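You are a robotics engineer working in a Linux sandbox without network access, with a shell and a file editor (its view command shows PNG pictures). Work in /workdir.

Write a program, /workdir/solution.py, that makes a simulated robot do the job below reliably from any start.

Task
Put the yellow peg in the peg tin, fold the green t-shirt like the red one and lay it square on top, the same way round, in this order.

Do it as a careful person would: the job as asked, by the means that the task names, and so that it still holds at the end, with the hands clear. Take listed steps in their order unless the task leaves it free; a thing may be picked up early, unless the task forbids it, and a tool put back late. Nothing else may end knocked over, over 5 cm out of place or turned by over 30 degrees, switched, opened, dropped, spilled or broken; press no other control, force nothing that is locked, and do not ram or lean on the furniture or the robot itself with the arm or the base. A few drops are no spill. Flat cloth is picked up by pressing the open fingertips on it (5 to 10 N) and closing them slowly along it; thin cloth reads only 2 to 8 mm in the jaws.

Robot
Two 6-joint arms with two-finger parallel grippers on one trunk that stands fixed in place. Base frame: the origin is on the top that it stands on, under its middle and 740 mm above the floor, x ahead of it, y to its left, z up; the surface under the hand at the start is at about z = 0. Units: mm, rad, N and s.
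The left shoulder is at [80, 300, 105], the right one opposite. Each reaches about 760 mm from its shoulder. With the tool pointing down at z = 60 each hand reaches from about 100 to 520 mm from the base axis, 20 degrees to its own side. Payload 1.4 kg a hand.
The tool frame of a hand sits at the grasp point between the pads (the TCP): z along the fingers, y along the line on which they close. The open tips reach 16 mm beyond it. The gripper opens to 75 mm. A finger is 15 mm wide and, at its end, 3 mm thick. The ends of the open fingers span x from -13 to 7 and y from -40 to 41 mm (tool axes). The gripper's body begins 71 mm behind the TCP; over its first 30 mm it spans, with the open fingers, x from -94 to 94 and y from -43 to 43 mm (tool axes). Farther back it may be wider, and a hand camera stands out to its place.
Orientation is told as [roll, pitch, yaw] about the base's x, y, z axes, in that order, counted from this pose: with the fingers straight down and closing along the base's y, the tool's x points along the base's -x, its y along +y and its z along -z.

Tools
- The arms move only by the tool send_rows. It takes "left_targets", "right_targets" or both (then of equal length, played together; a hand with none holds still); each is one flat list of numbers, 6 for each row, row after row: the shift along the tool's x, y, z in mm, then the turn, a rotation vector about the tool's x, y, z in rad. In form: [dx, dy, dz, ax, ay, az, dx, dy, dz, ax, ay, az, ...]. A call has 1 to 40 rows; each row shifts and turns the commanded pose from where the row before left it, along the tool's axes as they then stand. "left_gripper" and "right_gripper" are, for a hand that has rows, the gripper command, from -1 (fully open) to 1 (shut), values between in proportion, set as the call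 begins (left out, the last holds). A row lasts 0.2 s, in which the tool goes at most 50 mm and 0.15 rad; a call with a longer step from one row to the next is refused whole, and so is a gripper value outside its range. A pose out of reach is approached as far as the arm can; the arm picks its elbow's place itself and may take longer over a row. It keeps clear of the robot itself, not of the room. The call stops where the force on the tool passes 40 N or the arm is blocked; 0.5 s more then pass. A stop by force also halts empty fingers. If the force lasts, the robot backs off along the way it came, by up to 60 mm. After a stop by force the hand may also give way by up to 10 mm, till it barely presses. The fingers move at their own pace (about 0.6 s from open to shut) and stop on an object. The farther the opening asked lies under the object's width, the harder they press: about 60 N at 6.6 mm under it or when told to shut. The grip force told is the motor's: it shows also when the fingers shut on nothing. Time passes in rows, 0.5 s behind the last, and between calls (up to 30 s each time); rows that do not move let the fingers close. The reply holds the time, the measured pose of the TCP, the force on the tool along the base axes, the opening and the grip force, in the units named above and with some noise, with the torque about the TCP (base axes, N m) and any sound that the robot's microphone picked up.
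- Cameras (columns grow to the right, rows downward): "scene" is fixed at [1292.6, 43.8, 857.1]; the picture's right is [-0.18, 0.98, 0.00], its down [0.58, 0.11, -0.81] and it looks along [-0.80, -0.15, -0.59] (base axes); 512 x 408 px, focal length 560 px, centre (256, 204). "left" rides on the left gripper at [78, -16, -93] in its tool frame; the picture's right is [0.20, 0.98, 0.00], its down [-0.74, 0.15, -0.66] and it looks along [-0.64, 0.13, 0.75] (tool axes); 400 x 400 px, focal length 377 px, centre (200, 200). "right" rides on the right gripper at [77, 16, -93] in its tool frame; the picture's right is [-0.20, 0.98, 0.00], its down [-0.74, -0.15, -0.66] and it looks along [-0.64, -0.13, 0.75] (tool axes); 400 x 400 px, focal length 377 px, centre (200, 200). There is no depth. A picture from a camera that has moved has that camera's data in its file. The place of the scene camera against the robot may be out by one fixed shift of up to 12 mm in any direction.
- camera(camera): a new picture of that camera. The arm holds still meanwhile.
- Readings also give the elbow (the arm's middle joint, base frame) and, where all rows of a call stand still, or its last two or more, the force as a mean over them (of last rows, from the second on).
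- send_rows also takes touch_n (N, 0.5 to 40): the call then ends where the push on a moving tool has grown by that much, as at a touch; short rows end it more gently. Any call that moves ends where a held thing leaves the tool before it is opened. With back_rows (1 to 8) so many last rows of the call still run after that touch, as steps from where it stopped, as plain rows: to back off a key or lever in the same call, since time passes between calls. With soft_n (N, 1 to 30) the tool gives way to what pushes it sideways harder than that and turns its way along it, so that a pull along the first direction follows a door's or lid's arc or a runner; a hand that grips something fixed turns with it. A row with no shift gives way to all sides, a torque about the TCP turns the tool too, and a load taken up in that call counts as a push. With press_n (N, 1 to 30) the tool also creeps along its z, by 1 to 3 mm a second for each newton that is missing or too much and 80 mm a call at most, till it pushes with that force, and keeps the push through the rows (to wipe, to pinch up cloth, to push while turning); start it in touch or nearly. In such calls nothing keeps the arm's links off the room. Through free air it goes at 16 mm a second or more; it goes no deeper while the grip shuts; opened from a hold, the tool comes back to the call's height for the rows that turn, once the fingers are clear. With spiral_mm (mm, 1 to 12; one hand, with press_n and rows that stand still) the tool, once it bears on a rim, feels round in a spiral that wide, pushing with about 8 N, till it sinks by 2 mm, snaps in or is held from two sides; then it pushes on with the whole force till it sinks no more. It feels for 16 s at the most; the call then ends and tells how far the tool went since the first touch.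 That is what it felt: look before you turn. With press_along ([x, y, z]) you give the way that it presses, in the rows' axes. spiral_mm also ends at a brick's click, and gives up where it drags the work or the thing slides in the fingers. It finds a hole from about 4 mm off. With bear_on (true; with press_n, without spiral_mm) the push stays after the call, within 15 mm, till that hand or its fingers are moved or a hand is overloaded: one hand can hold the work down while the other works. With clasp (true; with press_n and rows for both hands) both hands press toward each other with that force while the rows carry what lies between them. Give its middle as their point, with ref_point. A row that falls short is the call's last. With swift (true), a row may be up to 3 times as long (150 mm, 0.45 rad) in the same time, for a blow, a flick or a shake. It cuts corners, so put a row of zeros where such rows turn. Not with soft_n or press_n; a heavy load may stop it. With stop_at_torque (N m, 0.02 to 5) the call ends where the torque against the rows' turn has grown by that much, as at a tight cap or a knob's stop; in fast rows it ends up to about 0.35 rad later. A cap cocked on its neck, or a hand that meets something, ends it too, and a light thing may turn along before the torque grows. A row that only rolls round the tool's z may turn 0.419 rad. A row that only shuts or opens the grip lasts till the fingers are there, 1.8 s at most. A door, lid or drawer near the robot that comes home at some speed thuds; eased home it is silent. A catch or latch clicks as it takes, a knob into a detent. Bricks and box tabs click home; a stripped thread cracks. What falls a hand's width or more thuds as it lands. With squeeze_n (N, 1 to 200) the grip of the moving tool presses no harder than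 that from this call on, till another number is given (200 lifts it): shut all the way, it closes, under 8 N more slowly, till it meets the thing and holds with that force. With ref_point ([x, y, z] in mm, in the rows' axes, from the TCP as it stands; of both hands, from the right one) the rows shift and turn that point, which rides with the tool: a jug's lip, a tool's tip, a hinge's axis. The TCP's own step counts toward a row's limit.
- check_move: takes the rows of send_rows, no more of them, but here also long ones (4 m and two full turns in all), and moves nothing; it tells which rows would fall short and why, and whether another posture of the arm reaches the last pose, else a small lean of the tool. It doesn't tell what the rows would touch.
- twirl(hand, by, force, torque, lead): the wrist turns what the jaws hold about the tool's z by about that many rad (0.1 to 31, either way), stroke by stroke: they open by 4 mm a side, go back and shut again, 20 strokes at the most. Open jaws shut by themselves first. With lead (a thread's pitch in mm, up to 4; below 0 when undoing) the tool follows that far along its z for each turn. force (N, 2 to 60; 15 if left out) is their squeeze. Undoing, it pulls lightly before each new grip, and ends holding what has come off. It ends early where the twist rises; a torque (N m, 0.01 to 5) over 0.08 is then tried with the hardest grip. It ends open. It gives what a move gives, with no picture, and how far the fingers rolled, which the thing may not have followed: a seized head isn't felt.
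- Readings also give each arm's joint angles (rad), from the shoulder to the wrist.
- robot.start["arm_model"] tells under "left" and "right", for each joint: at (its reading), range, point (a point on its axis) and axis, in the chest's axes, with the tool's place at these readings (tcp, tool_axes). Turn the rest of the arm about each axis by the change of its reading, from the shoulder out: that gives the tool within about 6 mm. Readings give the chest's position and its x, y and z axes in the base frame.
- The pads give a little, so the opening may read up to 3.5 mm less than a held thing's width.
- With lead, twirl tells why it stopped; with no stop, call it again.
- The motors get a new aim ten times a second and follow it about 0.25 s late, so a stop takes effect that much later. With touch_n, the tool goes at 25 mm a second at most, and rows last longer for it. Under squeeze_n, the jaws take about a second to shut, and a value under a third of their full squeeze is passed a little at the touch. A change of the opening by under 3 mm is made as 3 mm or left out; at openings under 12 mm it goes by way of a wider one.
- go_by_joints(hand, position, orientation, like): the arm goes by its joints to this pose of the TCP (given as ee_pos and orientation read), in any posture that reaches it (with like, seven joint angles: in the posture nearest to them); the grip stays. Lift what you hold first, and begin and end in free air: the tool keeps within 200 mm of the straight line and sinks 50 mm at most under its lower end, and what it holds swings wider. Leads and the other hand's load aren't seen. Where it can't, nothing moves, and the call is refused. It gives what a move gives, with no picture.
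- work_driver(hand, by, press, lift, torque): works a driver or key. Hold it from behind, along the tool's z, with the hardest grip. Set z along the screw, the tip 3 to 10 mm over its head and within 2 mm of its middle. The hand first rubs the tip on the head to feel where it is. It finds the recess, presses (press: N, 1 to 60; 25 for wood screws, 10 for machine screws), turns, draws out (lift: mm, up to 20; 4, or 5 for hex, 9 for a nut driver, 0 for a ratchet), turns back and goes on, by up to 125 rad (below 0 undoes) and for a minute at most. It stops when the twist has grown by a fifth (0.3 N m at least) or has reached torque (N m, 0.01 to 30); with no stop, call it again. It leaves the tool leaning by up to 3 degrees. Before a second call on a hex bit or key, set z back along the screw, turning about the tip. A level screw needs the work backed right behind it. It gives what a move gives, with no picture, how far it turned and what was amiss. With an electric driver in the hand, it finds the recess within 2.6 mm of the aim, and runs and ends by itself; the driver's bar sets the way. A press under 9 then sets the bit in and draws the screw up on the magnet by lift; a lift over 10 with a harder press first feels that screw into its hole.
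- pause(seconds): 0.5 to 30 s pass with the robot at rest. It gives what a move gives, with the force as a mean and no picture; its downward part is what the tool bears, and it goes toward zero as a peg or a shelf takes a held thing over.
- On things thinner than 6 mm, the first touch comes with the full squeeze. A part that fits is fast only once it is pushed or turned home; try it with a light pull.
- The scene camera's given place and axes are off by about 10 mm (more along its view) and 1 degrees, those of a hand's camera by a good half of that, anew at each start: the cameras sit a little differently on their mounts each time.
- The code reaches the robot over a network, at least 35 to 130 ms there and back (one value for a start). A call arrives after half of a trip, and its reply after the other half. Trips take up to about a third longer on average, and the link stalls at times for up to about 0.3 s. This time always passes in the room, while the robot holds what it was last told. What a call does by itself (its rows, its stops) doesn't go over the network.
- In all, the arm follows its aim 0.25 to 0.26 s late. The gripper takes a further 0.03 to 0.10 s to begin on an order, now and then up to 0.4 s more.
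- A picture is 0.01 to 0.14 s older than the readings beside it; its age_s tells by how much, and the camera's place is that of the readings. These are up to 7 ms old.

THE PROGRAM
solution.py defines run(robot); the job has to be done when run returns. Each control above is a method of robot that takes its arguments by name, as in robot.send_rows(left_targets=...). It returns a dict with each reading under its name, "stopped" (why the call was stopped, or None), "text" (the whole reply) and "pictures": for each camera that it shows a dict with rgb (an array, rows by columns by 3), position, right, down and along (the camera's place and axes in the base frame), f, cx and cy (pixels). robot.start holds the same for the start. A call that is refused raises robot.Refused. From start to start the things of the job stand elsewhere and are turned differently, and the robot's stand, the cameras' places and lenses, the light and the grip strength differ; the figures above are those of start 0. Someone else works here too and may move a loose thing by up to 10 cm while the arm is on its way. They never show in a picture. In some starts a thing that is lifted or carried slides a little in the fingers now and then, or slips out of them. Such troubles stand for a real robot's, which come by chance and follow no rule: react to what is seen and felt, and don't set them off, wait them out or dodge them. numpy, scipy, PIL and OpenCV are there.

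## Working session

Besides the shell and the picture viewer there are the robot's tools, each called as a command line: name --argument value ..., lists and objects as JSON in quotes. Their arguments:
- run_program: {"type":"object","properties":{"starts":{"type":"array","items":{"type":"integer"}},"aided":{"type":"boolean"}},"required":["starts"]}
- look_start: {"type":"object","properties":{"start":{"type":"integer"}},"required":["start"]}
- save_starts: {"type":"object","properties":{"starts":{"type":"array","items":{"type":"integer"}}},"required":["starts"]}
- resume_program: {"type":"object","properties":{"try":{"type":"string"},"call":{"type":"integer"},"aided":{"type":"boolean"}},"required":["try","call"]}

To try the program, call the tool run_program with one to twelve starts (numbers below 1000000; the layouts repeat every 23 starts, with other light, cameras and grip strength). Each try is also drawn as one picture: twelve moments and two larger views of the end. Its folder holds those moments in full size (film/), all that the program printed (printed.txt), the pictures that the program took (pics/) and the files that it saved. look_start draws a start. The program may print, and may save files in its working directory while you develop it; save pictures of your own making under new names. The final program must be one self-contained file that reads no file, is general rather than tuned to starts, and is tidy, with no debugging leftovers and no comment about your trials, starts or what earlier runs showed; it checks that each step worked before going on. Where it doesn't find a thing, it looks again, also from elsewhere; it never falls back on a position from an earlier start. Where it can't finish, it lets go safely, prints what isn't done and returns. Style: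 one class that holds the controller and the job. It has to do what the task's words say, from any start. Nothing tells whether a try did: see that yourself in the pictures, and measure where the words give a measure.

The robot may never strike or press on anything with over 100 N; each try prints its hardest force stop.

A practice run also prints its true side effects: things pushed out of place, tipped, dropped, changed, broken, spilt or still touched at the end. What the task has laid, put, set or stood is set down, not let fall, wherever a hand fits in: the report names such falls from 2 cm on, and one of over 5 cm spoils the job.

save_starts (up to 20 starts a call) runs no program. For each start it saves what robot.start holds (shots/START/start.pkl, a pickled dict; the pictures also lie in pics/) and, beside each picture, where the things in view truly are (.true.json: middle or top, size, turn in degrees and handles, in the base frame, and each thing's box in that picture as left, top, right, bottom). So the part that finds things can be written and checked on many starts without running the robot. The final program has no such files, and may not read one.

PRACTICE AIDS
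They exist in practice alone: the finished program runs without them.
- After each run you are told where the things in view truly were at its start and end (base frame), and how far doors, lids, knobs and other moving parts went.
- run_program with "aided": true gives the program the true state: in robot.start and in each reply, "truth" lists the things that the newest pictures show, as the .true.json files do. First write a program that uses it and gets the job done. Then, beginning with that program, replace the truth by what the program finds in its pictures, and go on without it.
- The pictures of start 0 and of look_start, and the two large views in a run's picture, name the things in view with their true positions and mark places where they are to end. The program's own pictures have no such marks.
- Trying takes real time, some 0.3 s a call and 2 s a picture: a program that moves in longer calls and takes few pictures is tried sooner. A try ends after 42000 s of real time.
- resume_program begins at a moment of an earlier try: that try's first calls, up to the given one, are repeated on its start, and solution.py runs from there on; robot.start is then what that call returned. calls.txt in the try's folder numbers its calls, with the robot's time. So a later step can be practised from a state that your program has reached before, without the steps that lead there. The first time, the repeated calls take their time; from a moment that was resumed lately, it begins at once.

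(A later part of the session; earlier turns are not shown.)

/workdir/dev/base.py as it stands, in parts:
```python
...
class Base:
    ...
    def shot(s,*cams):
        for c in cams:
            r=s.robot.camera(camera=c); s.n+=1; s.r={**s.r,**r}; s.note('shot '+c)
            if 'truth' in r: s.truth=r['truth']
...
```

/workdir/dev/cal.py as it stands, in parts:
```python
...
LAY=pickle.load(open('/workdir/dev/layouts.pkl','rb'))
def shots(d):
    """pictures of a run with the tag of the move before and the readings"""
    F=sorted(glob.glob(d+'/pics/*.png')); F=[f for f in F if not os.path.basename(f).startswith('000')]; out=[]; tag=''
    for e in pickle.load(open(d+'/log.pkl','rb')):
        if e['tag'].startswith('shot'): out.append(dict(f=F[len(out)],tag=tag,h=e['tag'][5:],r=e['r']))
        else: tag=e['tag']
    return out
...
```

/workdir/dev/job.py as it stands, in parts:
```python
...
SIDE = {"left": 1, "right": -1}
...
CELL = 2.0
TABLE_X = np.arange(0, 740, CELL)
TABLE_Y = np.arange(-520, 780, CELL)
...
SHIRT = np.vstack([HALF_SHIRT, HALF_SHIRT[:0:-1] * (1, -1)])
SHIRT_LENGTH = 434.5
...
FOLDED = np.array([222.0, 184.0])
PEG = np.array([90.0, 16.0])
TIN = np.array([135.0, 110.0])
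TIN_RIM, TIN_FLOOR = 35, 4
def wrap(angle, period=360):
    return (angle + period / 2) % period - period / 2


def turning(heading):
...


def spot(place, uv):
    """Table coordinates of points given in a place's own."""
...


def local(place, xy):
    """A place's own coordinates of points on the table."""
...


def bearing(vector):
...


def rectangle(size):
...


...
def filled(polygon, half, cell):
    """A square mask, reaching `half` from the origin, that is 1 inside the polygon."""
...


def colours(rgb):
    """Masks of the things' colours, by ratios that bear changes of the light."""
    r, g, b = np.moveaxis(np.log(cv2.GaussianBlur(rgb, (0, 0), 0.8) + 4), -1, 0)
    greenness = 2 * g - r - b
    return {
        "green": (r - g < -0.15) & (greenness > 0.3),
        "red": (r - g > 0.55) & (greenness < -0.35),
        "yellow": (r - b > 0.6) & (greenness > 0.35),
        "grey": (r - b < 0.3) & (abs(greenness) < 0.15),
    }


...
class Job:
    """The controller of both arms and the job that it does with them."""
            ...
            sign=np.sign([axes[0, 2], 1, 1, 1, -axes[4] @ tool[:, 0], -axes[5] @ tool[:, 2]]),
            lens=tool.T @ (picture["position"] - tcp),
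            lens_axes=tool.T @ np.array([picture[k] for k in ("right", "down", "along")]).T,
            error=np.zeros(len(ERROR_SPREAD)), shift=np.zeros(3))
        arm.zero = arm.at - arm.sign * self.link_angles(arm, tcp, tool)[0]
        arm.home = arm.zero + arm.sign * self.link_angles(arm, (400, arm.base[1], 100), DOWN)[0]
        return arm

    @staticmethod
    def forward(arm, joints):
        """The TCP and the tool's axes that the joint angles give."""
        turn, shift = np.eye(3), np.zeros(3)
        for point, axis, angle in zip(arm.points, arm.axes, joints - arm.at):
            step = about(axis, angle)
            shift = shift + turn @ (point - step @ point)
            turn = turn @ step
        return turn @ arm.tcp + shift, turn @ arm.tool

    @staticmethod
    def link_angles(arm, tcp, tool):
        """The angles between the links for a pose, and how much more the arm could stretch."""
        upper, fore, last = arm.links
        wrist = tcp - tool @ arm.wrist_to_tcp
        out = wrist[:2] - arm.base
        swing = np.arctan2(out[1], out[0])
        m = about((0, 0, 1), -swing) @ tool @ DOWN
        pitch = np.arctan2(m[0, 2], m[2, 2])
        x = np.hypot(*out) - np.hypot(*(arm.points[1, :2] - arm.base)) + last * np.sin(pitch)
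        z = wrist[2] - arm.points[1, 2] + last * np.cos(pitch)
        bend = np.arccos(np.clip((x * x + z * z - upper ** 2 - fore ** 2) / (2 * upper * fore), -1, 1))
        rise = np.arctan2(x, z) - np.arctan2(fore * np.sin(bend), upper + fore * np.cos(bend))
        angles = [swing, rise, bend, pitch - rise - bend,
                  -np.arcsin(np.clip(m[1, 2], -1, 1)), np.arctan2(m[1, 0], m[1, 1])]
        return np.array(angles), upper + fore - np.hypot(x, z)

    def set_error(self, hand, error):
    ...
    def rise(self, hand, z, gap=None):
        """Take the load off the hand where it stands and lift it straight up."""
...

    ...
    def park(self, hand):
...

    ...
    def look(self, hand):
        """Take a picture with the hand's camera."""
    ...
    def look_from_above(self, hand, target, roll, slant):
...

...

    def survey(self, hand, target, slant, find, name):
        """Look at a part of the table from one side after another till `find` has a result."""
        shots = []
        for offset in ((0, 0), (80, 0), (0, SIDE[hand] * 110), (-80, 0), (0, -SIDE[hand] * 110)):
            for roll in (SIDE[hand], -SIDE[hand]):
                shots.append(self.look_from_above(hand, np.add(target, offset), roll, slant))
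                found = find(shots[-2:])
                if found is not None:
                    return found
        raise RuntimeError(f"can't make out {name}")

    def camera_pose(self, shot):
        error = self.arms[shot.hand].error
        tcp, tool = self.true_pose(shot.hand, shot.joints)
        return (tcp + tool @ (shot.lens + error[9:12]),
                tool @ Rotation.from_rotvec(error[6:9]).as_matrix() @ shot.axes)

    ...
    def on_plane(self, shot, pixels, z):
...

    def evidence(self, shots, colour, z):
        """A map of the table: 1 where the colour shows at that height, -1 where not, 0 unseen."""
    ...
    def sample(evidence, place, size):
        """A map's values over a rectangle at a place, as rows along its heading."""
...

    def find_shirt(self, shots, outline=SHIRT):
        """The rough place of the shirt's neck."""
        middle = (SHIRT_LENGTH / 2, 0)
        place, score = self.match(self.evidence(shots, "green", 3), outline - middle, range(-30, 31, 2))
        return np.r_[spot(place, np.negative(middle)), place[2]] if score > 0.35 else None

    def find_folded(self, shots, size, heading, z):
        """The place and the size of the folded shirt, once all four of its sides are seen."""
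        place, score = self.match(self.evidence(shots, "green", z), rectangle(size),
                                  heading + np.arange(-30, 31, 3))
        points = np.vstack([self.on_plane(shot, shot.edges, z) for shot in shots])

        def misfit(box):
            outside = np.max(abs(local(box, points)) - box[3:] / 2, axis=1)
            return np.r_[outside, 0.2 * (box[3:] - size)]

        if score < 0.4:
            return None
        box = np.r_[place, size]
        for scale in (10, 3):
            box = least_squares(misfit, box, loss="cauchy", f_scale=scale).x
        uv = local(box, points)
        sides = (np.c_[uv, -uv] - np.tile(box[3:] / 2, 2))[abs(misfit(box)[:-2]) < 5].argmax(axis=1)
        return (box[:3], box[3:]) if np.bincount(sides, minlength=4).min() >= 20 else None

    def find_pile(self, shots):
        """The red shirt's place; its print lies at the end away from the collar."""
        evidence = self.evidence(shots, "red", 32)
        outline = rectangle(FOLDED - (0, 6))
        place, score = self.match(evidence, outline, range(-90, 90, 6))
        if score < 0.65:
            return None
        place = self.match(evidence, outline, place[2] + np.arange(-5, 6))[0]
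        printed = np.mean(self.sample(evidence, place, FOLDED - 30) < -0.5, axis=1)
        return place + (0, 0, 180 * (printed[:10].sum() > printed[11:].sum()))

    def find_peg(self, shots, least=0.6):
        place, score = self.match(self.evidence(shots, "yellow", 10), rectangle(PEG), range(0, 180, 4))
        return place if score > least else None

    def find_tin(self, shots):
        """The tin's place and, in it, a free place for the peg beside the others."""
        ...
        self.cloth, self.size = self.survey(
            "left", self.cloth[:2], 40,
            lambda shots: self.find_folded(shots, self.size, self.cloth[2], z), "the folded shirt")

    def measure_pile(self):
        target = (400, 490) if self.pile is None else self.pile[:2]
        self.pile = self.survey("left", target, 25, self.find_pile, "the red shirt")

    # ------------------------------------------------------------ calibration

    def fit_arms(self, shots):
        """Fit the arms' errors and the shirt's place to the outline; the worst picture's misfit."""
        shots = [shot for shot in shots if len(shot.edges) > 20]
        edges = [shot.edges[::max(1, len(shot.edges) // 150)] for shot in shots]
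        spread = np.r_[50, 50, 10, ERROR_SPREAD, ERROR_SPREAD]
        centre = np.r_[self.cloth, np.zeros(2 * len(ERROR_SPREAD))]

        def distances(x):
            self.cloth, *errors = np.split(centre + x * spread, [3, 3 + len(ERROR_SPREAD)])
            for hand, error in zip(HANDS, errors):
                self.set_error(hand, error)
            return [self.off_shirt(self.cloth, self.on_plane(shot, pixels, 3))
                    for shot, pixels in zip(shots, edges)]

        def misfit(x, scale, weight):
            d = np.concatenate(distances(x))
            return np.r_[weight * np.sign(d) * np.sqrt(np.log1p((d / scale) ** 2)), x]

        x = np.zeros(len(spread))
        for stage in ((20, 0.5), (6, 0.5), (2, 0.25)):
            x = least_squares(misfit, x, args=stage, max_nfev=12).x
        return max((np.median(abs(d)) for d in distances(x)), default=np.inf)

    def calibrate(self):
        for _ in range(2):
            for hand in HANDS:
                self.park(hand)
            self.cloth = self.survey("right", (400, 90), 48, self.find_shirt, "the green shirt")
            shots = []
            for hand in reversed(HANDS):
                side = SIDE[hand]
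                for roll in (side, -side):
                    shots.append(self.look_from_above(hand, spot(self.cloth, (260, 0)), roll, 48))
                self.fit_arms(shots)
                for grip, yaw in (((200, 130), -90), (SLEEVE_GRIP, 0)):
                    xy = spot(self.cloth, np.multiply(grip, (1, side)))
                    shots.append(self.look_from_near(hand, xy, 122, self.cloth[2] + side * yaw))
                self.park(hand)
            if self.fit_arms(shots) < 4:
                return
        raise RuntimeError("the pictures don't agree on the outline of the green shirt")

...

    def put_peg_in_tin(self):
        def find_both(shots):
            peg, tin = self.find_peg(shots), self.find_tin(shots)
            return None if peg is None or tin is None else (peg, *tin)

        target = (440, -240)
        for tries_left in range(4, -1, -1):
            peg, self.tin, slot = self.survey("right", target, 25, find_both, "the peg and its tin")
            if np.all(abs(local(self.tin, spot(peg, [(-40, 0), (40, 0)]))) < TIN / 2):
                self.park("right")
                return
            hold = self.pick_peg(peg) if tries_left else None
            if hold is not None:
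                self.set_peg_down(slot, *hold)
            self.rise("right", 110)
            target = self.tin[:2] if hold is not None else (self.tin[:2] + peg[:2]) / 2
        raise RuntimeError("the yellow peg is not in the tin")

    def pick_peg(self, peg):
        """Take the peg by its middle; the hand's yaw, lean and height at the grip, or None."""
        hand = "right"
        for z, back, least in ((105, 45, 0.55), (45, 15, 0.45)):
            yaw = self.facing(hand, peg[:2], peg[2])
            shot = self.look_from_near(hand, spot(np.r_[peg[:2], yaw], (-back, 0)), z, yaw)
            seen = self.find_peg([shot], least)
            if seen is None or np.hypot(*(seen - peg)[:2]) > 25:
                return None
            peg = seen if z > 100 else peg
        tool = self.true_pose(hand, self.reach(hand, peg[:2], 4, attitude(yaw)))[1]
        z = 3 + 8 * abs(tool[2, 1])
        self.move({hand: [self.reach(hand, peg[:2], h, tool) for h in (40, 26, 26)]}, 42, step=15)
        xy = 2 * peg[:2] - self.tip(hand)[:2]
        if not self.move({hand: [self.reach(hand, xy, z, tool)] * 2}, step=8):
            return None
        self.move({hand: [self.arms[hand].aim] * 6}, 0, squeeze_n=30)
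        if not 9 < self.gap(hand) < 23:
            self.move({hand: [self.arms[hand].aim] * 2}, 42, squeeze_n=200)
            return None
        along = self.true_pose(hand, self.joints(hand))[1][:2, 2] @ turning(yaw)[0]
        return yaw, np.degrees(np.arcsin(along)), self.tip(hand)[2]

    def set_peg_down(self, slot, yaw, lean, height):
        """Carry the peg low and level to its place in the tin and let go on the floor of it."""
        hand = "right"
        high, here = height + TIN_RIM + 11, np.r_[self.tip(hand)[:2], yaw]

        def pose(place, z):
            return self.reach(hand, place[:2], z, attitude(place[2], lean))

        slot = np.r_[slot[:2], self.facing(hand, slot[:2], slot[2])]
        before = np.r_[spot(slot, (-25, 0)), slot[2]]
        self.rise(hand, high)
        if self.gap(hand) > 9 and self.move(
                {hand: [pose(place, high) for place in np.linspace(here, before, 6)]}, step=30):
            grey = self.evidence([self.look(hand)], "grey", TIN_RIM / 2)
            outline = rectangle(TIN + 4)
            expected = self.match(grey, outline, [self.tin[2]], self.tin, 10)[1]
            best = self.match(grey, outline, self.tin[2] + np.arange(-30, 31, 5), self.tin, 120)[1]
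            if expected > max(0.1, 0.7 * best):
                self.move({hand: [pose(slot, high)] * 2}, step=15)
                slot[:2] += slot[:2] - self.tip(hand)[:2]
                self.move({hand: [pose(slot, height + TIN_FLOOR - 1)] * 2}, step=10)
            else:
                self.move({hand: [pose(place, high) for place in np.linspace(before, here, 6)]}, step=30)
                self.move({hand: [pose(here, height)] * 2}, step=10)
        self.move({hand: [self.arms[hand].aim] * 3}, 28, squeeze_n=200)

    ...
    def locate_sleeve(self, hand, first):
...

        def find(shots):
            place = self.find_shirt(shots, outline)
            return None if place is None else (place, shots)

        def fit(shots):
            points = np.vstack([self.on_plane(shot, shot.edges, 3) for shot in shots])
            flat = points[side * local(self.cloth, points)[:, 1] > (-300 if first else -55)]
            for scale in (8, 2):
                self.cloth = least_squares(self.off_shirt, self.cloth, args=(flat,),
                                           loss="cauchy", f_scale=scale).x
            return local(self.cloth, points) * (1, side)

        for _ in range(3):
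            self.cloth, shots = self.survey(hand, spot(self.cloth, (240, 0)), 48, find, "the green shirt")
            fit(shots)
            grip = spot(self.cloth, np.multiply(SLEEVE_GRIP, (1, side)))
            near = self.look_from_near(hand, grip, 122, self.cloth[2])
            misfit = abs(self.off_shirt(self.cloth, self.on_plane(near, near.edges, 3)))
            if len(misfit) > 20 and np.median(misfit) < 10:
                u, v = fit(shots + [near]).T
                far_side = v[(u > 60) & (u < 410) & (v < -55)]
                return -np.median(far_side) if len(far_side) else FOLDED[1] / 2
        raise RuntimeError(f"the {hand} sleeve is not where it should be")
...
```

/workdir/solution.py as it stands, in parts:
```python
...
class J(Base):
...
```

```bash
cd /workdir; cat > dev/vis.py <<'E'
"""job.py's vision on the survey pictures"""
import sys,pickle,time,json,glob,numpy as np,cv2
sys.path.insert(0,'/workdir/dev')
import job as J
from cal import shots,LAY
from types import SimpleNamespace as NS
def pic(f):
    j=json.load(open(f[:-4]+'.json')); j={k:np.array(v) if isinstance(v,list) else v for k,v in j.items()}; j['rgb']=cv2.imread(f)[...,::-1].copy(); return j
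def load(n):
    st=pickle.load(open(f'/workdir/shots/{n%23}/start.pkl','rb')); robot=NS(start=st); j=J.Job(robot); S={}
    for s in shots(f'/workdir/runs/022_start{n}'):
        if s['h']=='scene': continue
        j.readings=s['r']; robot.camera=lambda camera:dict(pictures={camera:pic(s['f'])}); S[s['h'][0]+s['tag']]=j.look(s['h'])
    return j,S
if __name__=='__main__':
  for n in map(int,sys.argv[1:]):
    j,S=load(n); L=LAY[n%23]; g=L['green t-shirt']; c=np.array(g['own_corners'])[:2,:2].mean(0); o=np.array(g['neck'][:2]); T=np.r_[o,J.bearing(c-o)]
    P=lambda k,d=0:np.r_[L[k]['centre'][:2],L[k]['yaw']+d]
    def D(a,b,p=180): return None if a is None else np.r_[a[:2]-b[:2],J.wrap(a[2]-b[2],p)].round().astype(int).tolist()
    sc=[]; m=j.match; j.match=lambda *a,**k:(lambda r:(sc.append(round(r[1],2)),r)[1])(m(*a,**k))
    t=time.time(); j.cloth=j.find_shirt([S['rtop-1']]); print(n,'coarse',D(j.cloth,T),sc[-1],end=' ')
    G=[S['rtop-1'],S['rtop1']]; j.fit_arms(G); print(D(j.cloth,T),end=' '); G+=[S[k] for k in('racross','rsleeve','ltop1','ltop-1')]; j.fit_arms(G); G+=[S['lacross'],S['lsleeve']]; w=j.fit_arms(G); print(D(j.cloth,T),round(w,1),round(time.time()-t,1))
    print('   peg',[(D(j.find_peg([S[k] for k in K],0),P('yellow peg')),sc[-1]) for K in(['rpeg'],['rpeg+'],['rpeghover'],['rpeghover2'])])
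    print('   tin',[(lambda r:(r and (D(r[0],P('peg tin',-90)),int(J.local(P('peg tin',-90),r[1][:2])[1])),sc[-1]))(j.find_tin([S[k] for k in K])) for K in(['rpeg'],['rpeg+'],['rpeg','rpeg+'],['rtinhover'])])
    print('   pile',[(D(j.find_pile([S[k] for k in K]),P('folded red t-shirt',-90),360),sc[-1]) for K in(['lpile'],['lpile-1'],['lpile1'],['lpile-1','lpile1'])])
E
timeout 570 python3 dev/vis.py 299 300 301 303 304 305 308 309 312 316 319 321
```

```text
299 coarse [-1, 10, 2] 0.68 [4, 3, 1] [2, 0, 1] 0.9 3.0
   peg [([-1, 1, 6], 0.78), ([1, 1, -2], 0.86), ([5, -1, 2], 0.68), ([3, 1, 2], 0.81)]
   tin [(None, 0.47), (([-126, -87, 89], -33), 0.59), (([8, -1, 2], 17), 0.58), (None, 0.38)]
   pile [(None, 0.63), ([0, 5, 2], 0.67), ([-2, 5, 3], 0.7), ([-2, 5, 3], 0.76)]
300 coarse [8, -24, 0] 0.63 [8, 2, 0] [4, -1, 0] 2.0 3.0
   peg [([-1, 0, -3], 0.56), ([-21, 8, -39], 0.33), ([1, 4, 1], 0.73), ([-3, 2, 1], 0.82)]
   tin [(([3, 21, 4], 40), 0.58), (([7, -7, 1], 12), 0.62), (([5, 1, -2], 21), 0.62), (None, 0.41)]
   pile [(None, 0.6), (None, 0.63), ([3, 4, 2], 0.7), ([-7, 2, 2], 0.73)]
301 coarse [9, 4, -2] 0.62 [5, 0, -1] [3, 1, 0] 1.6 4.0
   peg [([-9, 318, 77], 0.27), ([55, 92, -11], 0.25), ([11, -2, 1], 0.46), ([11, -2, 1], 0.77)]
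   tin [(([8, -3, 0], 17), 0.68), (([8, -7, 0], 13), 0.57), (([10, -3, 0], 16), 0.65), (None, 0.37)]
   pile [(None, 0.52), (None, 0.6), (None, 0.62), ([4, 4, -1], 0.73)]
303 coarse [29, -124, 34] 0.44 [28, -124, 26] [16, -98, 22] 66.3 3.0
   peg [([21, 1, -1], 0.9), ([-3, -7, -1], 0.89), ([5, -1, -1], 0.61), ([5, 1, -1], 0.86)]
   tin [(([12, 27, -3], 45), 0.58), (None, 0.45), (([10, 35, -15], 12), 0.56), (None, 0.41)]
   pile [(None, 0.56), ([-20, -3, 4], 0.72), ([4, -13, 1], 0.75), (None, 0.59)]
304 coarse [12, -6, -3] 0.69 [8, 5, -1] [3, 4, -1] 4.2 3.2
   peg [([3, -4, 0], 0.94), ([1, -2, 0], 0.92), ([-1, 2, 0], 0.66), ([-1, 2, 0], 0.79)]
   tin [(([4, 1, 3], 22), 0.55), (None, 0.34), (([2, -1, 0], 20), 0.6), (None, 0.34)]
   pile [(None, 0.5), ([3, 4, 2], 0.71), (None, 0.63), ([3, 6, 0], 0.71)]
305 coarse [-7, -26, 1] 0.7 [-4, 0, 0] [1, -1, 0] 6.8 2.9
   peg [([4, 2, 0], 0.83), ([-2, 4, 0], 0.87), ([-4, 10, 0], 0.52), ([-2, 0, 4], 0.64)]
   tin [(None, 0.41), (([3, -4, 2], 16), 0.59), (([3, -4, -1], 16), 0.57), (None, 0.35)]
   pile [(None, 0.64), (None, 0.63), ([2, 4, 1], 0.7), ([0, 4, 1], 0.73)]
308 coarse [11, -25, -1] 0.67 [8, 2, -1] [1, 3, 0] 2.7 2.9
   peg [([3, -6, 2], 0.82), ([-1, -2, -2], 0.9), ([3, 4, 2], 0.5), ([1, 6, 2], 0.71)]
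   tin [(([5, 1, -2], 24), 0.55), (None, 0.46), (([5, -1, 1], 23), 0.63), (None, 0.34)]
   pile [(None, 0.24), (None, 0.63), (None, 0.63), ([2, 3, 0], 0.72)]
309 coarse [-3, -8, 0] 0.69 [4, 3, -1] [1, 4, -1] 1.1 2.9
   peg [([-1, -5, 1], 0.92), ([-1, -1, 1], 0.92), ([3, 5, 1], 0.62), ([-3, 1, 1], 0.83)]
   tin [(([2, 23, 2], 43), 0.64), (None, 0.46), (([2, 3, 2], 23), 0.63), (None, 0.35)]
   pile [(None, 0.56), ([-2, 2, 1], 0.67), ([-10, -2, 1], 0.71), ([-6, 0, 1], 0.74)]
312 coarse [-21, -39, 1] 0.64 [-14, 6, 0] [3, 4, 0] 9.5 3.0
   peg [([-2, -6, 5], 0.54), ([2, 2, -3], 0.82), ([4, -2, 1], 0.79), ([2, 0, 1], 0.81)]
   tin [(([8, 13, 1], 35), 0.59), (None, 0.43), (([12, 23, 1], 46), 0.59), (None, 0.39)]
   pile [(None, 0.52), ([0, 6, 0], 0.66), (None, 0.6), ([4, 6, 2], 0.74)]
316 coarse [20, -119, 31] 0.49 [28, -112, 27] [25, -89, 21] 49.5 2.5
   peg [([9, 12, 0], 0.87), ([13, 8, 0], 0.82), ([11, 0, 4], 0.67), ([7, -2, 0], 0.78)]
   tin [(None, 0.32), (None, 0.42), (None, 0.53), (None, 0.36)]
   pile [(None, 0.47), (None, 0.59), (None, 0.56), ([1, 6, 4], 0.74)]
319 coarse [-27, 36, -2] 0.58 [-6, 6, -1] [3, 1, 0] 1.0 3.2
   peg [([0, 0, -3], 0.61), ([-12, -242, 21], 0.24), ([4, -4, 1], 0.8), ([4, -2, 1], 0.81)]
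   tin [(([4, 4, -1], 24), 0.61), (([6, 0, -1], 20), 0.67), (([6, 2, -1], 22), 0.65), (None, 0.43)]
   pile [(None, 0.54), ([-5, 5, 1], 0.66), ([1, 7, 2], 0.73), ([-1, 7, 2], 0.74)]
321 coarse [-12, -47, -1] 0.64 [-2, 4, 0] [5, 3, 0] 2.6 4.4
   peg [([0, 1, 2], 0.86), ([-4, 3, -2], 0.87), ([2, -5, -2], 0.74), ([2, -5, -2], 0.8)]
   tin [(([6, 4, 0], 27), 0.6), (None, 0.38), (([4, 4, 0], 26), 0.61), (None, 0.37)]
   pile [(None, 0.63), ([5, 6, 1], 0.68), ([1, 4, 0], 0.69), ([5, 6, 1], 0.75)]
```

```bash
cd /workdir; cat > /tmp/e.py <<'E'
import sys; sys.path.insert(0,'/workdir/dev')
from vis import *
ims=[];im2=[]
for n in (303,316,312,305):
    j,S=load(n); F={s['h'][0]+s['tag']:s['f'] for s in shots(f'/workdir/runs/022_start{n}')}
    e=j.evidence([S['rtop-1']],'green',3)[::-1,::-1][:, 150:550]; e=cv2.cvtColor(((e+1)*127).astype('u1'),cv2.COLOR_GRAY2BGR)
    row=[cv2.imread(F['rtop-1']),cv2.resize(e,(400,400))]
    for k in('rpeg','rpeg+'):
        im=cv2.imread(F[k]); c,_=cv2.findContours(S[k].colours['grey'].astype('u1'),cv2.RETR_LIST,cv2.CHAIN_APPROX_NONE); cv2.drawContours(im,c,-1,(255,0,255),1); row.append(im)
    ims.append(np.hstack(row))
cv2.imwrite('/workdir/view/t.png',np.vstack(ims))
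E
python3 /tmp/e.py
```

```text
(no output)
```

View /workdir/view/t.png

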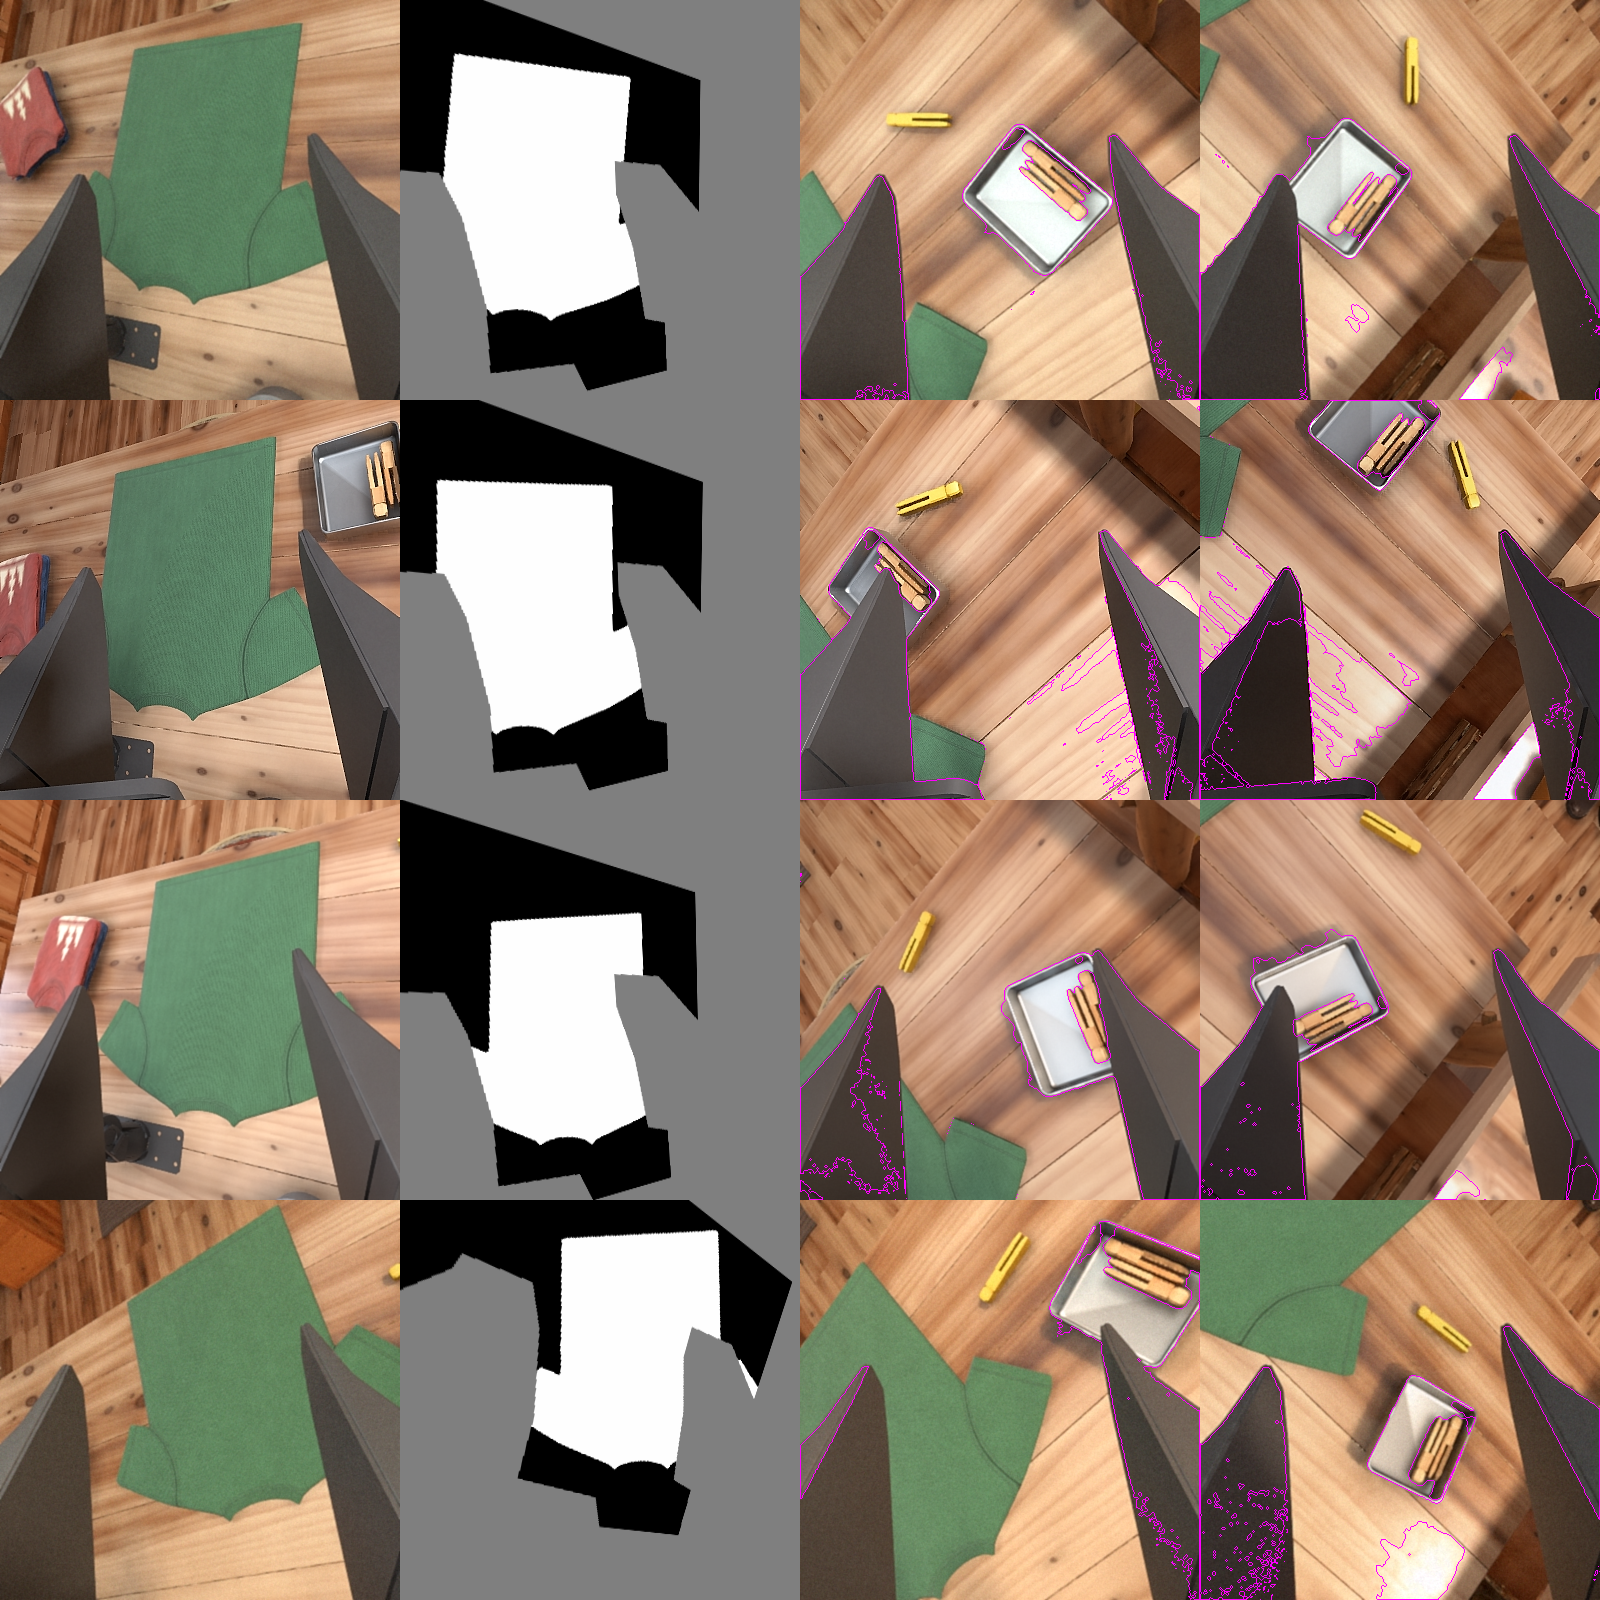

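```bash
cd /workdir; python3 - <<'E'
s=open('dev/job.py').read()
def rep(a,b,n=1):
    global s
    assert s.count(a)==n,(a,s.count(a)); s=s.replace(a,b)
a=s.index('    def survey('); b=s.index('    def camera_pose(')
s=s[:a]+'''    def survey(self, hand, target, slant, find, name, shots=()):
        """Look from one side after another till `find` is sure; its result and the pictures.

        `find` gives a place and a score, which is 1 or more where it is sure.
        """
        shots = list(shots)
        side = SIDE[hand]
        views = [(np.add(target, offset), roll)
                 for offset in ((0, 0), (80, 0), (0, side * 110), (-80, 0), (0, -side * 110))
                 for roll in (side, -side)]
        while True:
            place, score = find(shots[-2:]) if shots else (None, 0)
            if score >= 1:
                return place, shots[-2:]
            if not views:
                raise RuntimeError(f"can't make out {name}")
            aim, roll = views.pop(0)
            if score > 0.5 and len(shots) % 4:
                aim = place[:2]
            shots.append(self.look_from_above(hand, aim, roll, slant))

'''+s[b:]
a=s.index('    @staticmethod\n    def match('); b=s.index('    @staticmethod\n    def sample(')
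s=s[:a]+'''    @staticmethod
    def match(evidence, outline, headings, rim=12, near=None, within=0):
        """The place where an outline fits a map best, and how well: 1 if all seen and perfect."""
        solid = cv2.morphologyEx(evidence, cv2.MORPH_CLOSE, disc(22))
        half = np.linalg.norm(outline, axis=1).max() + rim + CELL
        allowed = np.ones(solid.shape, bool)
        if near is not None:
            allowed = np.hypot(TABLE_X[:, None] - near[0], TABLE_Y - near[1]) <= within
        best = (None, -np.inf)
        for heading in headings:
            inside = filled(outline @ turning(heading), half, CELL).astype(np.float32)
            around = cv2.dilate(inside, disc(rim)) - inside
            kernel = (inside / inside.sum() - around / around.sum()) / 2
            score = cv2.filter2D(solid, -1, kernel, borderType=cv2.BORDER_CONSTANT)
            i, j = np.unravel_index(np.where(allowed, score, -1).argmax(), score.shape)
            if score[i, j] > best[1]:
                best = (np.array([TABLE_X[i], TABLE_Y[j], heading]), float(score[i, j]))
        return best

'''+s[b:]
rep('''def colours(rgb):''','''def disc(radius):
    return cv2.getStructuringElement(cv2.MORPH_ELLIPSE, (2 * int(radius / CELL) + 1,) * 2)


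def colours(rgb):''')
a=s.index('    def find_shirt('); b=s.index('    # ------------------------------------------------------------ calibration')
s=s[:a]+'''    def find_shirt(self, shots, outline=SHIRT):
        """The rough place of the shirt's neck."""
        middle = np.array([SHIRT_LENGTH / 2, 0])
        place, score = self.match(self.evidence(shots, "green", 3), outline - middle,
                                  range(-30, 31, 3), rim=50)
        return np.r_[spot(place, -middle), place[2]], score / 0.55

    def find_folded(self, shots, z):
        """The place and the size of the folded shirt; sure once all four sides are seen."""
        place, score = self.match(self.evidence(shots, "green", z), rectangle(self.size),
                                  self.cloth[2] + np.arange(-36, 37, 4), rim=30)
        points = np.vstack([self.on_plane(shot, shot.edges, z) for shot in shots])

        def misfit(box):
            outside = np.max(abs(local(box, points)) - box[3:] / 2, axis=1)
            return np.r_[outside, 0.2 * (box[3:] - self.size)]

        box = np.r_[place, self.size]
        for scale in (10, 3):
            box = least_squares(misfit, box, loss="cauchy", f_scale=scale).x
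        uv = local(box, points[abs(misfit(box)[:-2]) < 5])
        sides = (np.c_[uv, -uv] - np.tile(box[3:] / 2, 2)).argmax(axis=1)
        whole = np.bincount(sides, minlength=4).min() >= 20
        return box, min(score / 0.6, 1 if whole else 0.9)

    def find_pile(self, shots):
        """The red shirt's place; its print lies at the end away from the collar."""
        evidence = self.evidence(shots, "red", 32)
        outline = rectangle(FOLDED - (0, 6))
        rough = self.match(evidence, outline, range(-90, 90, 6))[0]
        place, score = self.match(evidence, outline, rough[2] + np.arange(-5, 6))
        printed = np.mean(self.sample(evidence, place, FOLDED - 30) < -0.5, axis=1)
        return place + (0, 0, 180 * (printed[:10].sum() > printed[11:].sum())), score / 0.75

    def find_peg(self, shots):
        place, score = self.match(self.evidence(shots, "yellow", 10), rectangle(PEG), range(0, 180, 4))
        return place, score / 0.65

    def find_tin(self, shots):
        evidence = self.evidence(shots, "grey", TIN_RIM / 2)
        place, score = self.match(evidence, rectangle(TIN + 4), range(0, 180, 3))
        return place, score / 0.78

    def measure_cloth(self, z=12):
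        """Look where the folded shirt lies now, and how large it is."""
        box, _ = self.survey("left", self.cloth[:2], 40, lambda shots: self.find_folded(shots, z),
                             "the folded shirt")
        self.cloth, self.size = box[:3], box[3:]

    def measure_pile(self):
        target = (400, 490) if self.pile is None else self.pile[:2]
        self.pile, _ = self.survey("left", target, 25, self.find_pile, "the red shirt")

'''+s[b:]
rep('''place to the outline; the worst picture's misfit."""''','''place to the outline; the misfit that is left."""''')
rep('''        return max((np.median(abs(d)) for d in distances(x)), default=np.inf)''','''        return np.percentile(abs(np.concatenate(distances(x))), 70)''')
rep('''self.cloth = self.survey("right", (400, 90)''','''self.cloth, _ = self.survey("right", (400, 90)''')
a=s.index('    def put_peg_in_tin('); b=s.index('    def pick_peg(')
s=s[:a]+'''    def put_peg_in_tin(self):
        hand = "right"
        self.tin = peg = np.array([420, -240, 0])
        for tries_left in range(4, -1, -1):
            self.tin, shots = self.survey(hand, self.tin[:2], 25, self.find_tin, "the peg tin")
            peg, _ = self.survey(hand, peg[:2], 25, self.find_peg, "the yellow peg", shots)
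            if np.all(abs(local(self.tin, spot(peg, [(-40, 0), (40, 0)]))) < TIN / 2):
                self.park(hand)
                return
            hold = self.pick_peg(peg) if tries_left else None
            if hold is not None:
                grey = self.evidence(shots, "grey", TIN_FLOOR + 8)
                slots = [np.r_[spot(self.tin, (0, v)), self.tin[2]] for v in (-21, 21)]
                free = max(slots, key=lambda slot: self.sample(grey, slot, (90, 36)).mean())
                self.set_peg_down(free, *hold)
            self.rise(hand, 110)
        raise RuntimeError("the yellow peg is not in the tin")

'''+s[b:]
rep('''for z, back, least in ((105, 45, 0.55), (45, 15, 0.45)):''','''for z, back in ((105, 45), (45, 15)):''')
rep('''            seen = self.find_peg([shot], least)
            if seen is None or np''','''            seen, score = self.find_peg([shot])
            if score < 0.75 or np''')
rep('''[self.tin[2]], self.tin, 10)[1]''','''[self.tin[2]], near=self.tin, within=10)[1]''')
rep('''np.arange(-30, 31, 5), self.tin, 120)[1]''','''np.arange(-30, 31, 5),
                              near=self.tin, within=120)[1]''')
rep('''        def find(shots):
            place = self.find_shirt(shots, outline)
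            return None if place is None else (place, shots)

''','')
rep('''self.survey(hand, spot(self.cloth, (240, 0)), 48, find, "the green shirt")''','''self.survey(hand, spot(self.cloth, (240, 0)), 48,
                                            lambda shots: self.find_shirt(shots, outline), "the shirt")''')
open('dev/job.py','w').write(s)
s=open('dev/vis.py').read()
a=s.index('    sc=[]')
s=s[:a]+'''    t=time.time(); j.cloth,sc=j.find_shirt([S['rtop-1']]); print(n,'coarse',D(j.cloth,T),round(sc,2),end=' ')
    G=[S['rtop-1'],S['rtop1']]; j.fit_arms(G); print(D(j.cloth,T),end=' '); G+=[S[k] for k in('racross','rsleeve','ltop1','ltop-1')]; j.fit_arms(G); G+=[S['lacross'],S['lsleeve']]; w=j.fit_arms(G); print(D(j.cloth,T),round(w,1),round(time.time()-t,1))
    def show(name,f,T,KK,p=180): print('  ',name,*[(lambda r:f'{D(r[0],T,p)} {r[1]:.2f} |')(f([S[k] for k in K.split(',')])) for K in KK.split()])
    show('peg',j.find_peg,P('yellow peg'),'rpeg rpeg+ rpeghover rpeghover2')
    show('tin',j.find_tin,P('peg tin',-90),'rpeg rpeg+ rpeg,rpeg+ rtinhover')
    show('pile',j.find_pile,P('folded red t-shirt',-90),'lpile lpile-1 lpile1 lpile-1,lpile1',360)
'''
open('dev/vis.py','w').write(s)
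E
timeout 570 python3 dev/vis.py 299 300 301 303 304 305 308 309 312 316 319 321
```

```text
299 coarse [-1, 5, 3] 1.22 [3, 2, 1] [2, 0, 1] 1.0 4.3
   peg [-3, -1, 2] 1.06 | [1, 1, -2] 1.33 | [5, -1, 2] 1.11 | [5, 1, 2] 1.15 |
   tin [8, 1, 2] 0.74 | [-124, -83, 86] 0.59 | [8, -1, 2] 0.71 | [30, 13, -70] 0.53 |
   pile [-8, 3, 2] 0.90 | [-8, 3, 1] 0.98 | [-6, 3, 2] 0.97 | [-2, 5, 3] 1.13 |
300 coarse [12, -32, 2] 1.08 [8, 1, 0] [4, -1, 0] 1.4 4.3
   peg [-1, 0, -3] 0.80 | [-21, 8, -39] 0.51 | [1, 4, 1] 1.03 | [-3, 0, 1] 1.14 |
   tin [17, 7, -89] 0.85 | [5, -7, 1] 0.81 | [5, 1, -2] 0.91 | [27, 7, 82] 0.71 |
   pile [1, 0, -1] 0.82 | [-11, 0, -1] 0.93 | [-7, 4, 2] 0.96 | [-3, 2, 2] 1.08 |
301 coarse [9, 9, -3] 1.08 [3, 3, -1] [3, 0, 0] 1.8 4.4
   peg [-9, 318, 77] 0.41 | [53, 90, -11] 0.38 | [11, 0, -3] 0.74 | [11, -2, 1] 1.19 |
   tin [8, -3, 0] 1.04 | [8, -7, 0] 0.78 | [8, -5, 0] 0.97 | [28, 11, 87] 0.69 |
   pile [-2, 4, -1] 0.76 | [-6, 0, -1] 0.89 | [-2, 8, 4] 0.84 | [0, 2, -1] 1.04 |
303 coarse [28, 53, -5] 1.13 [9, 1, 0] [2, 2, 0] 1.3 4.5
   peg [1, -5, -1] 1.25 | [-1, -3, -1] 1.37 | [1, 3, 3] 0.86 | [1, 3, 3] 1.10 |
   tin [4, 1, 0] 0.99 | [4, -3, 0] 0.83 | [4, -1, 0] 1.06 | [30, 9, -51] 0.55 |
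   pile [-2, 1, 1] 0.85 | [-4, 1, 0] 1.01 | [-2, 1, 1] 1.04 | [-4, 1, 1] 1.11 |
304 coarse [10, -10, -2] 1.18 [9, 3, -1] [4, 4, -1] 3.1 3.8
   peg [3, -4, 0] 1.45 | [1, -2, 0] 1.42 | [-1, 2, 0] 0.97 | [-1, 2, 0] 1.12 |
   tin [6, 3, 3] 0.73 | [16, 9, -90] 0.57 | [2, -1, 0] 0.94 | [34, 1, -66] 0.57 |
   pile [-1, 0, 4] 0.75 | [1, 4, 2] 0.95 | [3, 12, 2] 0.89 | [1, 6, 2] 0.94 |
305 coarse [-9, -20, -1] 1.17 [-4, 0, 0] [1, -1, 0] 1.8 3.3
   peg [2, 0, 0] 1.27 | [-2, 4, 0] 1.22 | [-2, 2, 0] 0.89 | [-4, 4, 0] 0.99 |
   tin [1, 26, -1] 0.45 | [3, -4, 2] 0.80 | [5, -4, 2] 0.75 | [33, 8, -58] 0.55 |
   pile [-4, 6, 1] 0.91 | [-6, 6, 1] 0.93 | [4, 0, 0] 0.88 | [4, 2, 1] 1.06 |
308 coarse [6, -17, -3] 1.17 [8, 1, -1] [1, 3, 0] 2.0 3.3
   peg [1, -6, 2] 1.14 | [-1, -2, -2] 1.23 | [1, 4, 2] 0.73 | [5, 4, 2] 1.03 |
   tin [5, 1, -2] 0.79 | [5, -1, 1] 0.74 | [5, -1, 1] 1.01 | [39, -15, -38] 0.44 |
   pile [28, -21, 41] 0.37 | [-8, 1, 0] 0.92 | [-2, 1, -2] 0.94 | [-6, 1, 0] 1.04 |
309 coarse [-7, 0, -2] 1.21 [5, 2, -1] [1, 4, -1] 1.2 3.1
   peg [-1, -5, 1] 1.30 | [-1, -1, 1] 1.41 | [-1, 3, 1] 0.97 | [-5, 1, 1] 1.12 |
   tin [2, 3, 2] 1.06 | [0, 1, -1] 0.67 | [2, 1, -1] 1.11 | [30, 7, -43] 0.51 |
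   pile [-4, 0, 1] 0.84 | [-2, 0, -1] 0.97 | [-8, -2, 1] 0.96 | [-4, 0, 1] 1.06 |
312 coarse [-21, -18, -4] 1.16 [-15, 9, 0] [3, 4, 0] 1.6 3.2
   peg [-4, -4, 5] 0.83 | [0, 2, -3] 1.10 | [4, -2, 1] 1.16 | [2, 0, 1] 1.11 |
   tin [8, 13, 1] 0.82 | [22, 3, -89] 0.69 | [8, 7, -2] 0.87 | [46, 25, 79] 0.52 |
   pile [-2, 4, 1] 0.78 | [2, 6, 1] 0.93 | [0, 4, 1] 0.90 | [2, 6, 1] 1.05 |
316 coarse [-5, 36, 1] 1.14 [6, 10, 0] [3, 0, 0] 1.4 4.7
   peg [-1, 0, 0] 1.39 | [-1, 2, 0] 1.28 | [5, 0, 0] 1.04 | [5, 0, 0] 1.11 |
   tin [5, 6, 3] 0.48 | [7, 8, 0] 0.80 | [5, 8, 0] 1.01 | [41, 6, -54] 0.56 |
   pile [-5, 0, -1] 0.67 | [-9, 2, 1] 0.85 | [5, 0, -1] 0.82 | [-7, 2, 2] 1.08 |
319 coarse [-27, 34, -1] 1.16 [-10, 6, 0] [3, 1, 0] 1.2 4.7
   peg [0, 0, -3] 0.92 | [-12, -242, 21] 0.37 | [4, -2, 1] 1.14 | [4, -2, 1] 1.07 |
   tin [4, 4, -1] 1.05 | [6, 0, -1] 1.09 | [6, 2, -1] 1.05 | [26, 8, -82] 0.50 |
   pile [1, 5, 3] 0.83 | [-5, 7, 2] 0.97 | [-1, 7, 2] 0.91 | [-1, 7, 2] 1.08 |
321 coarse [-14, -45, -1] 1.14 [-3, 3, 0] [5, 3, 0] 2.2 4.9
   peg [0, 1, 2] 1.33 | [-2, 3, 2] 1.34 | [2, -5, -2] 1.15 | [2, -5, -2] 1.09 |
   tin [6, 4, 0] 0.86 | [4, 2, 0] 0.46 | [4, 4, -3] 0.89 | [32, -8, -36] 0.54 |
   pile [3, 6, 1] 0.82 | [-3, 6, 1] 0.97 | [5, 6, 1] 0.94 | [1, 6, 1] 1.10 |
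```

```bash
cd /workdir; cat > /tmp/e.py <<'E'
import sys; sys.path.insert(0,'/workdir/dev')
from vis import *
ims=[]
for n,ks in ((299,'rpeg:grey rpeg+:grey lpile1:red'),(304,'lpile-1:red lpile1:red rtinhover:grey'),(321,'rpeg:grey rpeg+:grey rpeghover2:yellow')):
    j,S=load(n); F={s['h'][0]+s['tag']:s['f'] for s in shots(f'/workdir/runs/022_start{n}')}; row=[]
    for k in ks.split():
        k,col=k.split(':'); im=cv2.imread(F[k]); c,_=cv2.findContours(S[k].colours[col].astype('u1'),cv2.RETR_LIST,cv2.CHAIN_APPROX_NONE); cv2.drawContours(im,c,-1,(255,255,0),1); row.append(im)
    ims.append(np.hstack(row))
cv2.imwrite('/workdir/view/t.png',np.vstack(ims))
E
python3 /tmp/e.py; (timeout 560 python3 dev/dry.py $(seq 0 11) > /tmp/d1.txt 2>&1 & timeout 560 python3 dev/dry.py $(seq 12 22) > /tmp/d2.txt 2>&1; wait); cat /tmp/d1.txt /tmp/d2.txt | grep -v "^The peg is" | cut -c1-200
```

```text
== 0
  time 283.0 looks 32
== 1
  time 268.8 looks 31
== 2
  time 392.6 looks 47
== 3
  time 273.8 looks 31
== 4
  time 282.8 looks 31
== 5
  time 282.6 looks 31
== 6
  time 271.0 looks 31
== 7
  time 277.2 looks 30
== 8
  time 291.6 looks 32
== 9
  time 290.8 looks 32
== 10
  time 274.8 looks 30
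== 11
  time 279.4 looks 31
== 12
  time 272.2 looks 31
== 13
  time 274.6 looks 31
== 14
  time 273.0 looks 31
== 15
  time 279.6 looks 31
== 16
  time 279.4 looks 31
== 17
  time 284.2 looks 31
== 18
Stopped: the pile is out of reach. Not done: laying the shirt on the pile, checking the pile.
  time 242.8 looks 29
== 19
  time 278.8 looks 31
== 20
  time 277.0 looks 31
== 21
  time 273.2 looks 30
== 22
  time 277.8 looks 30
```

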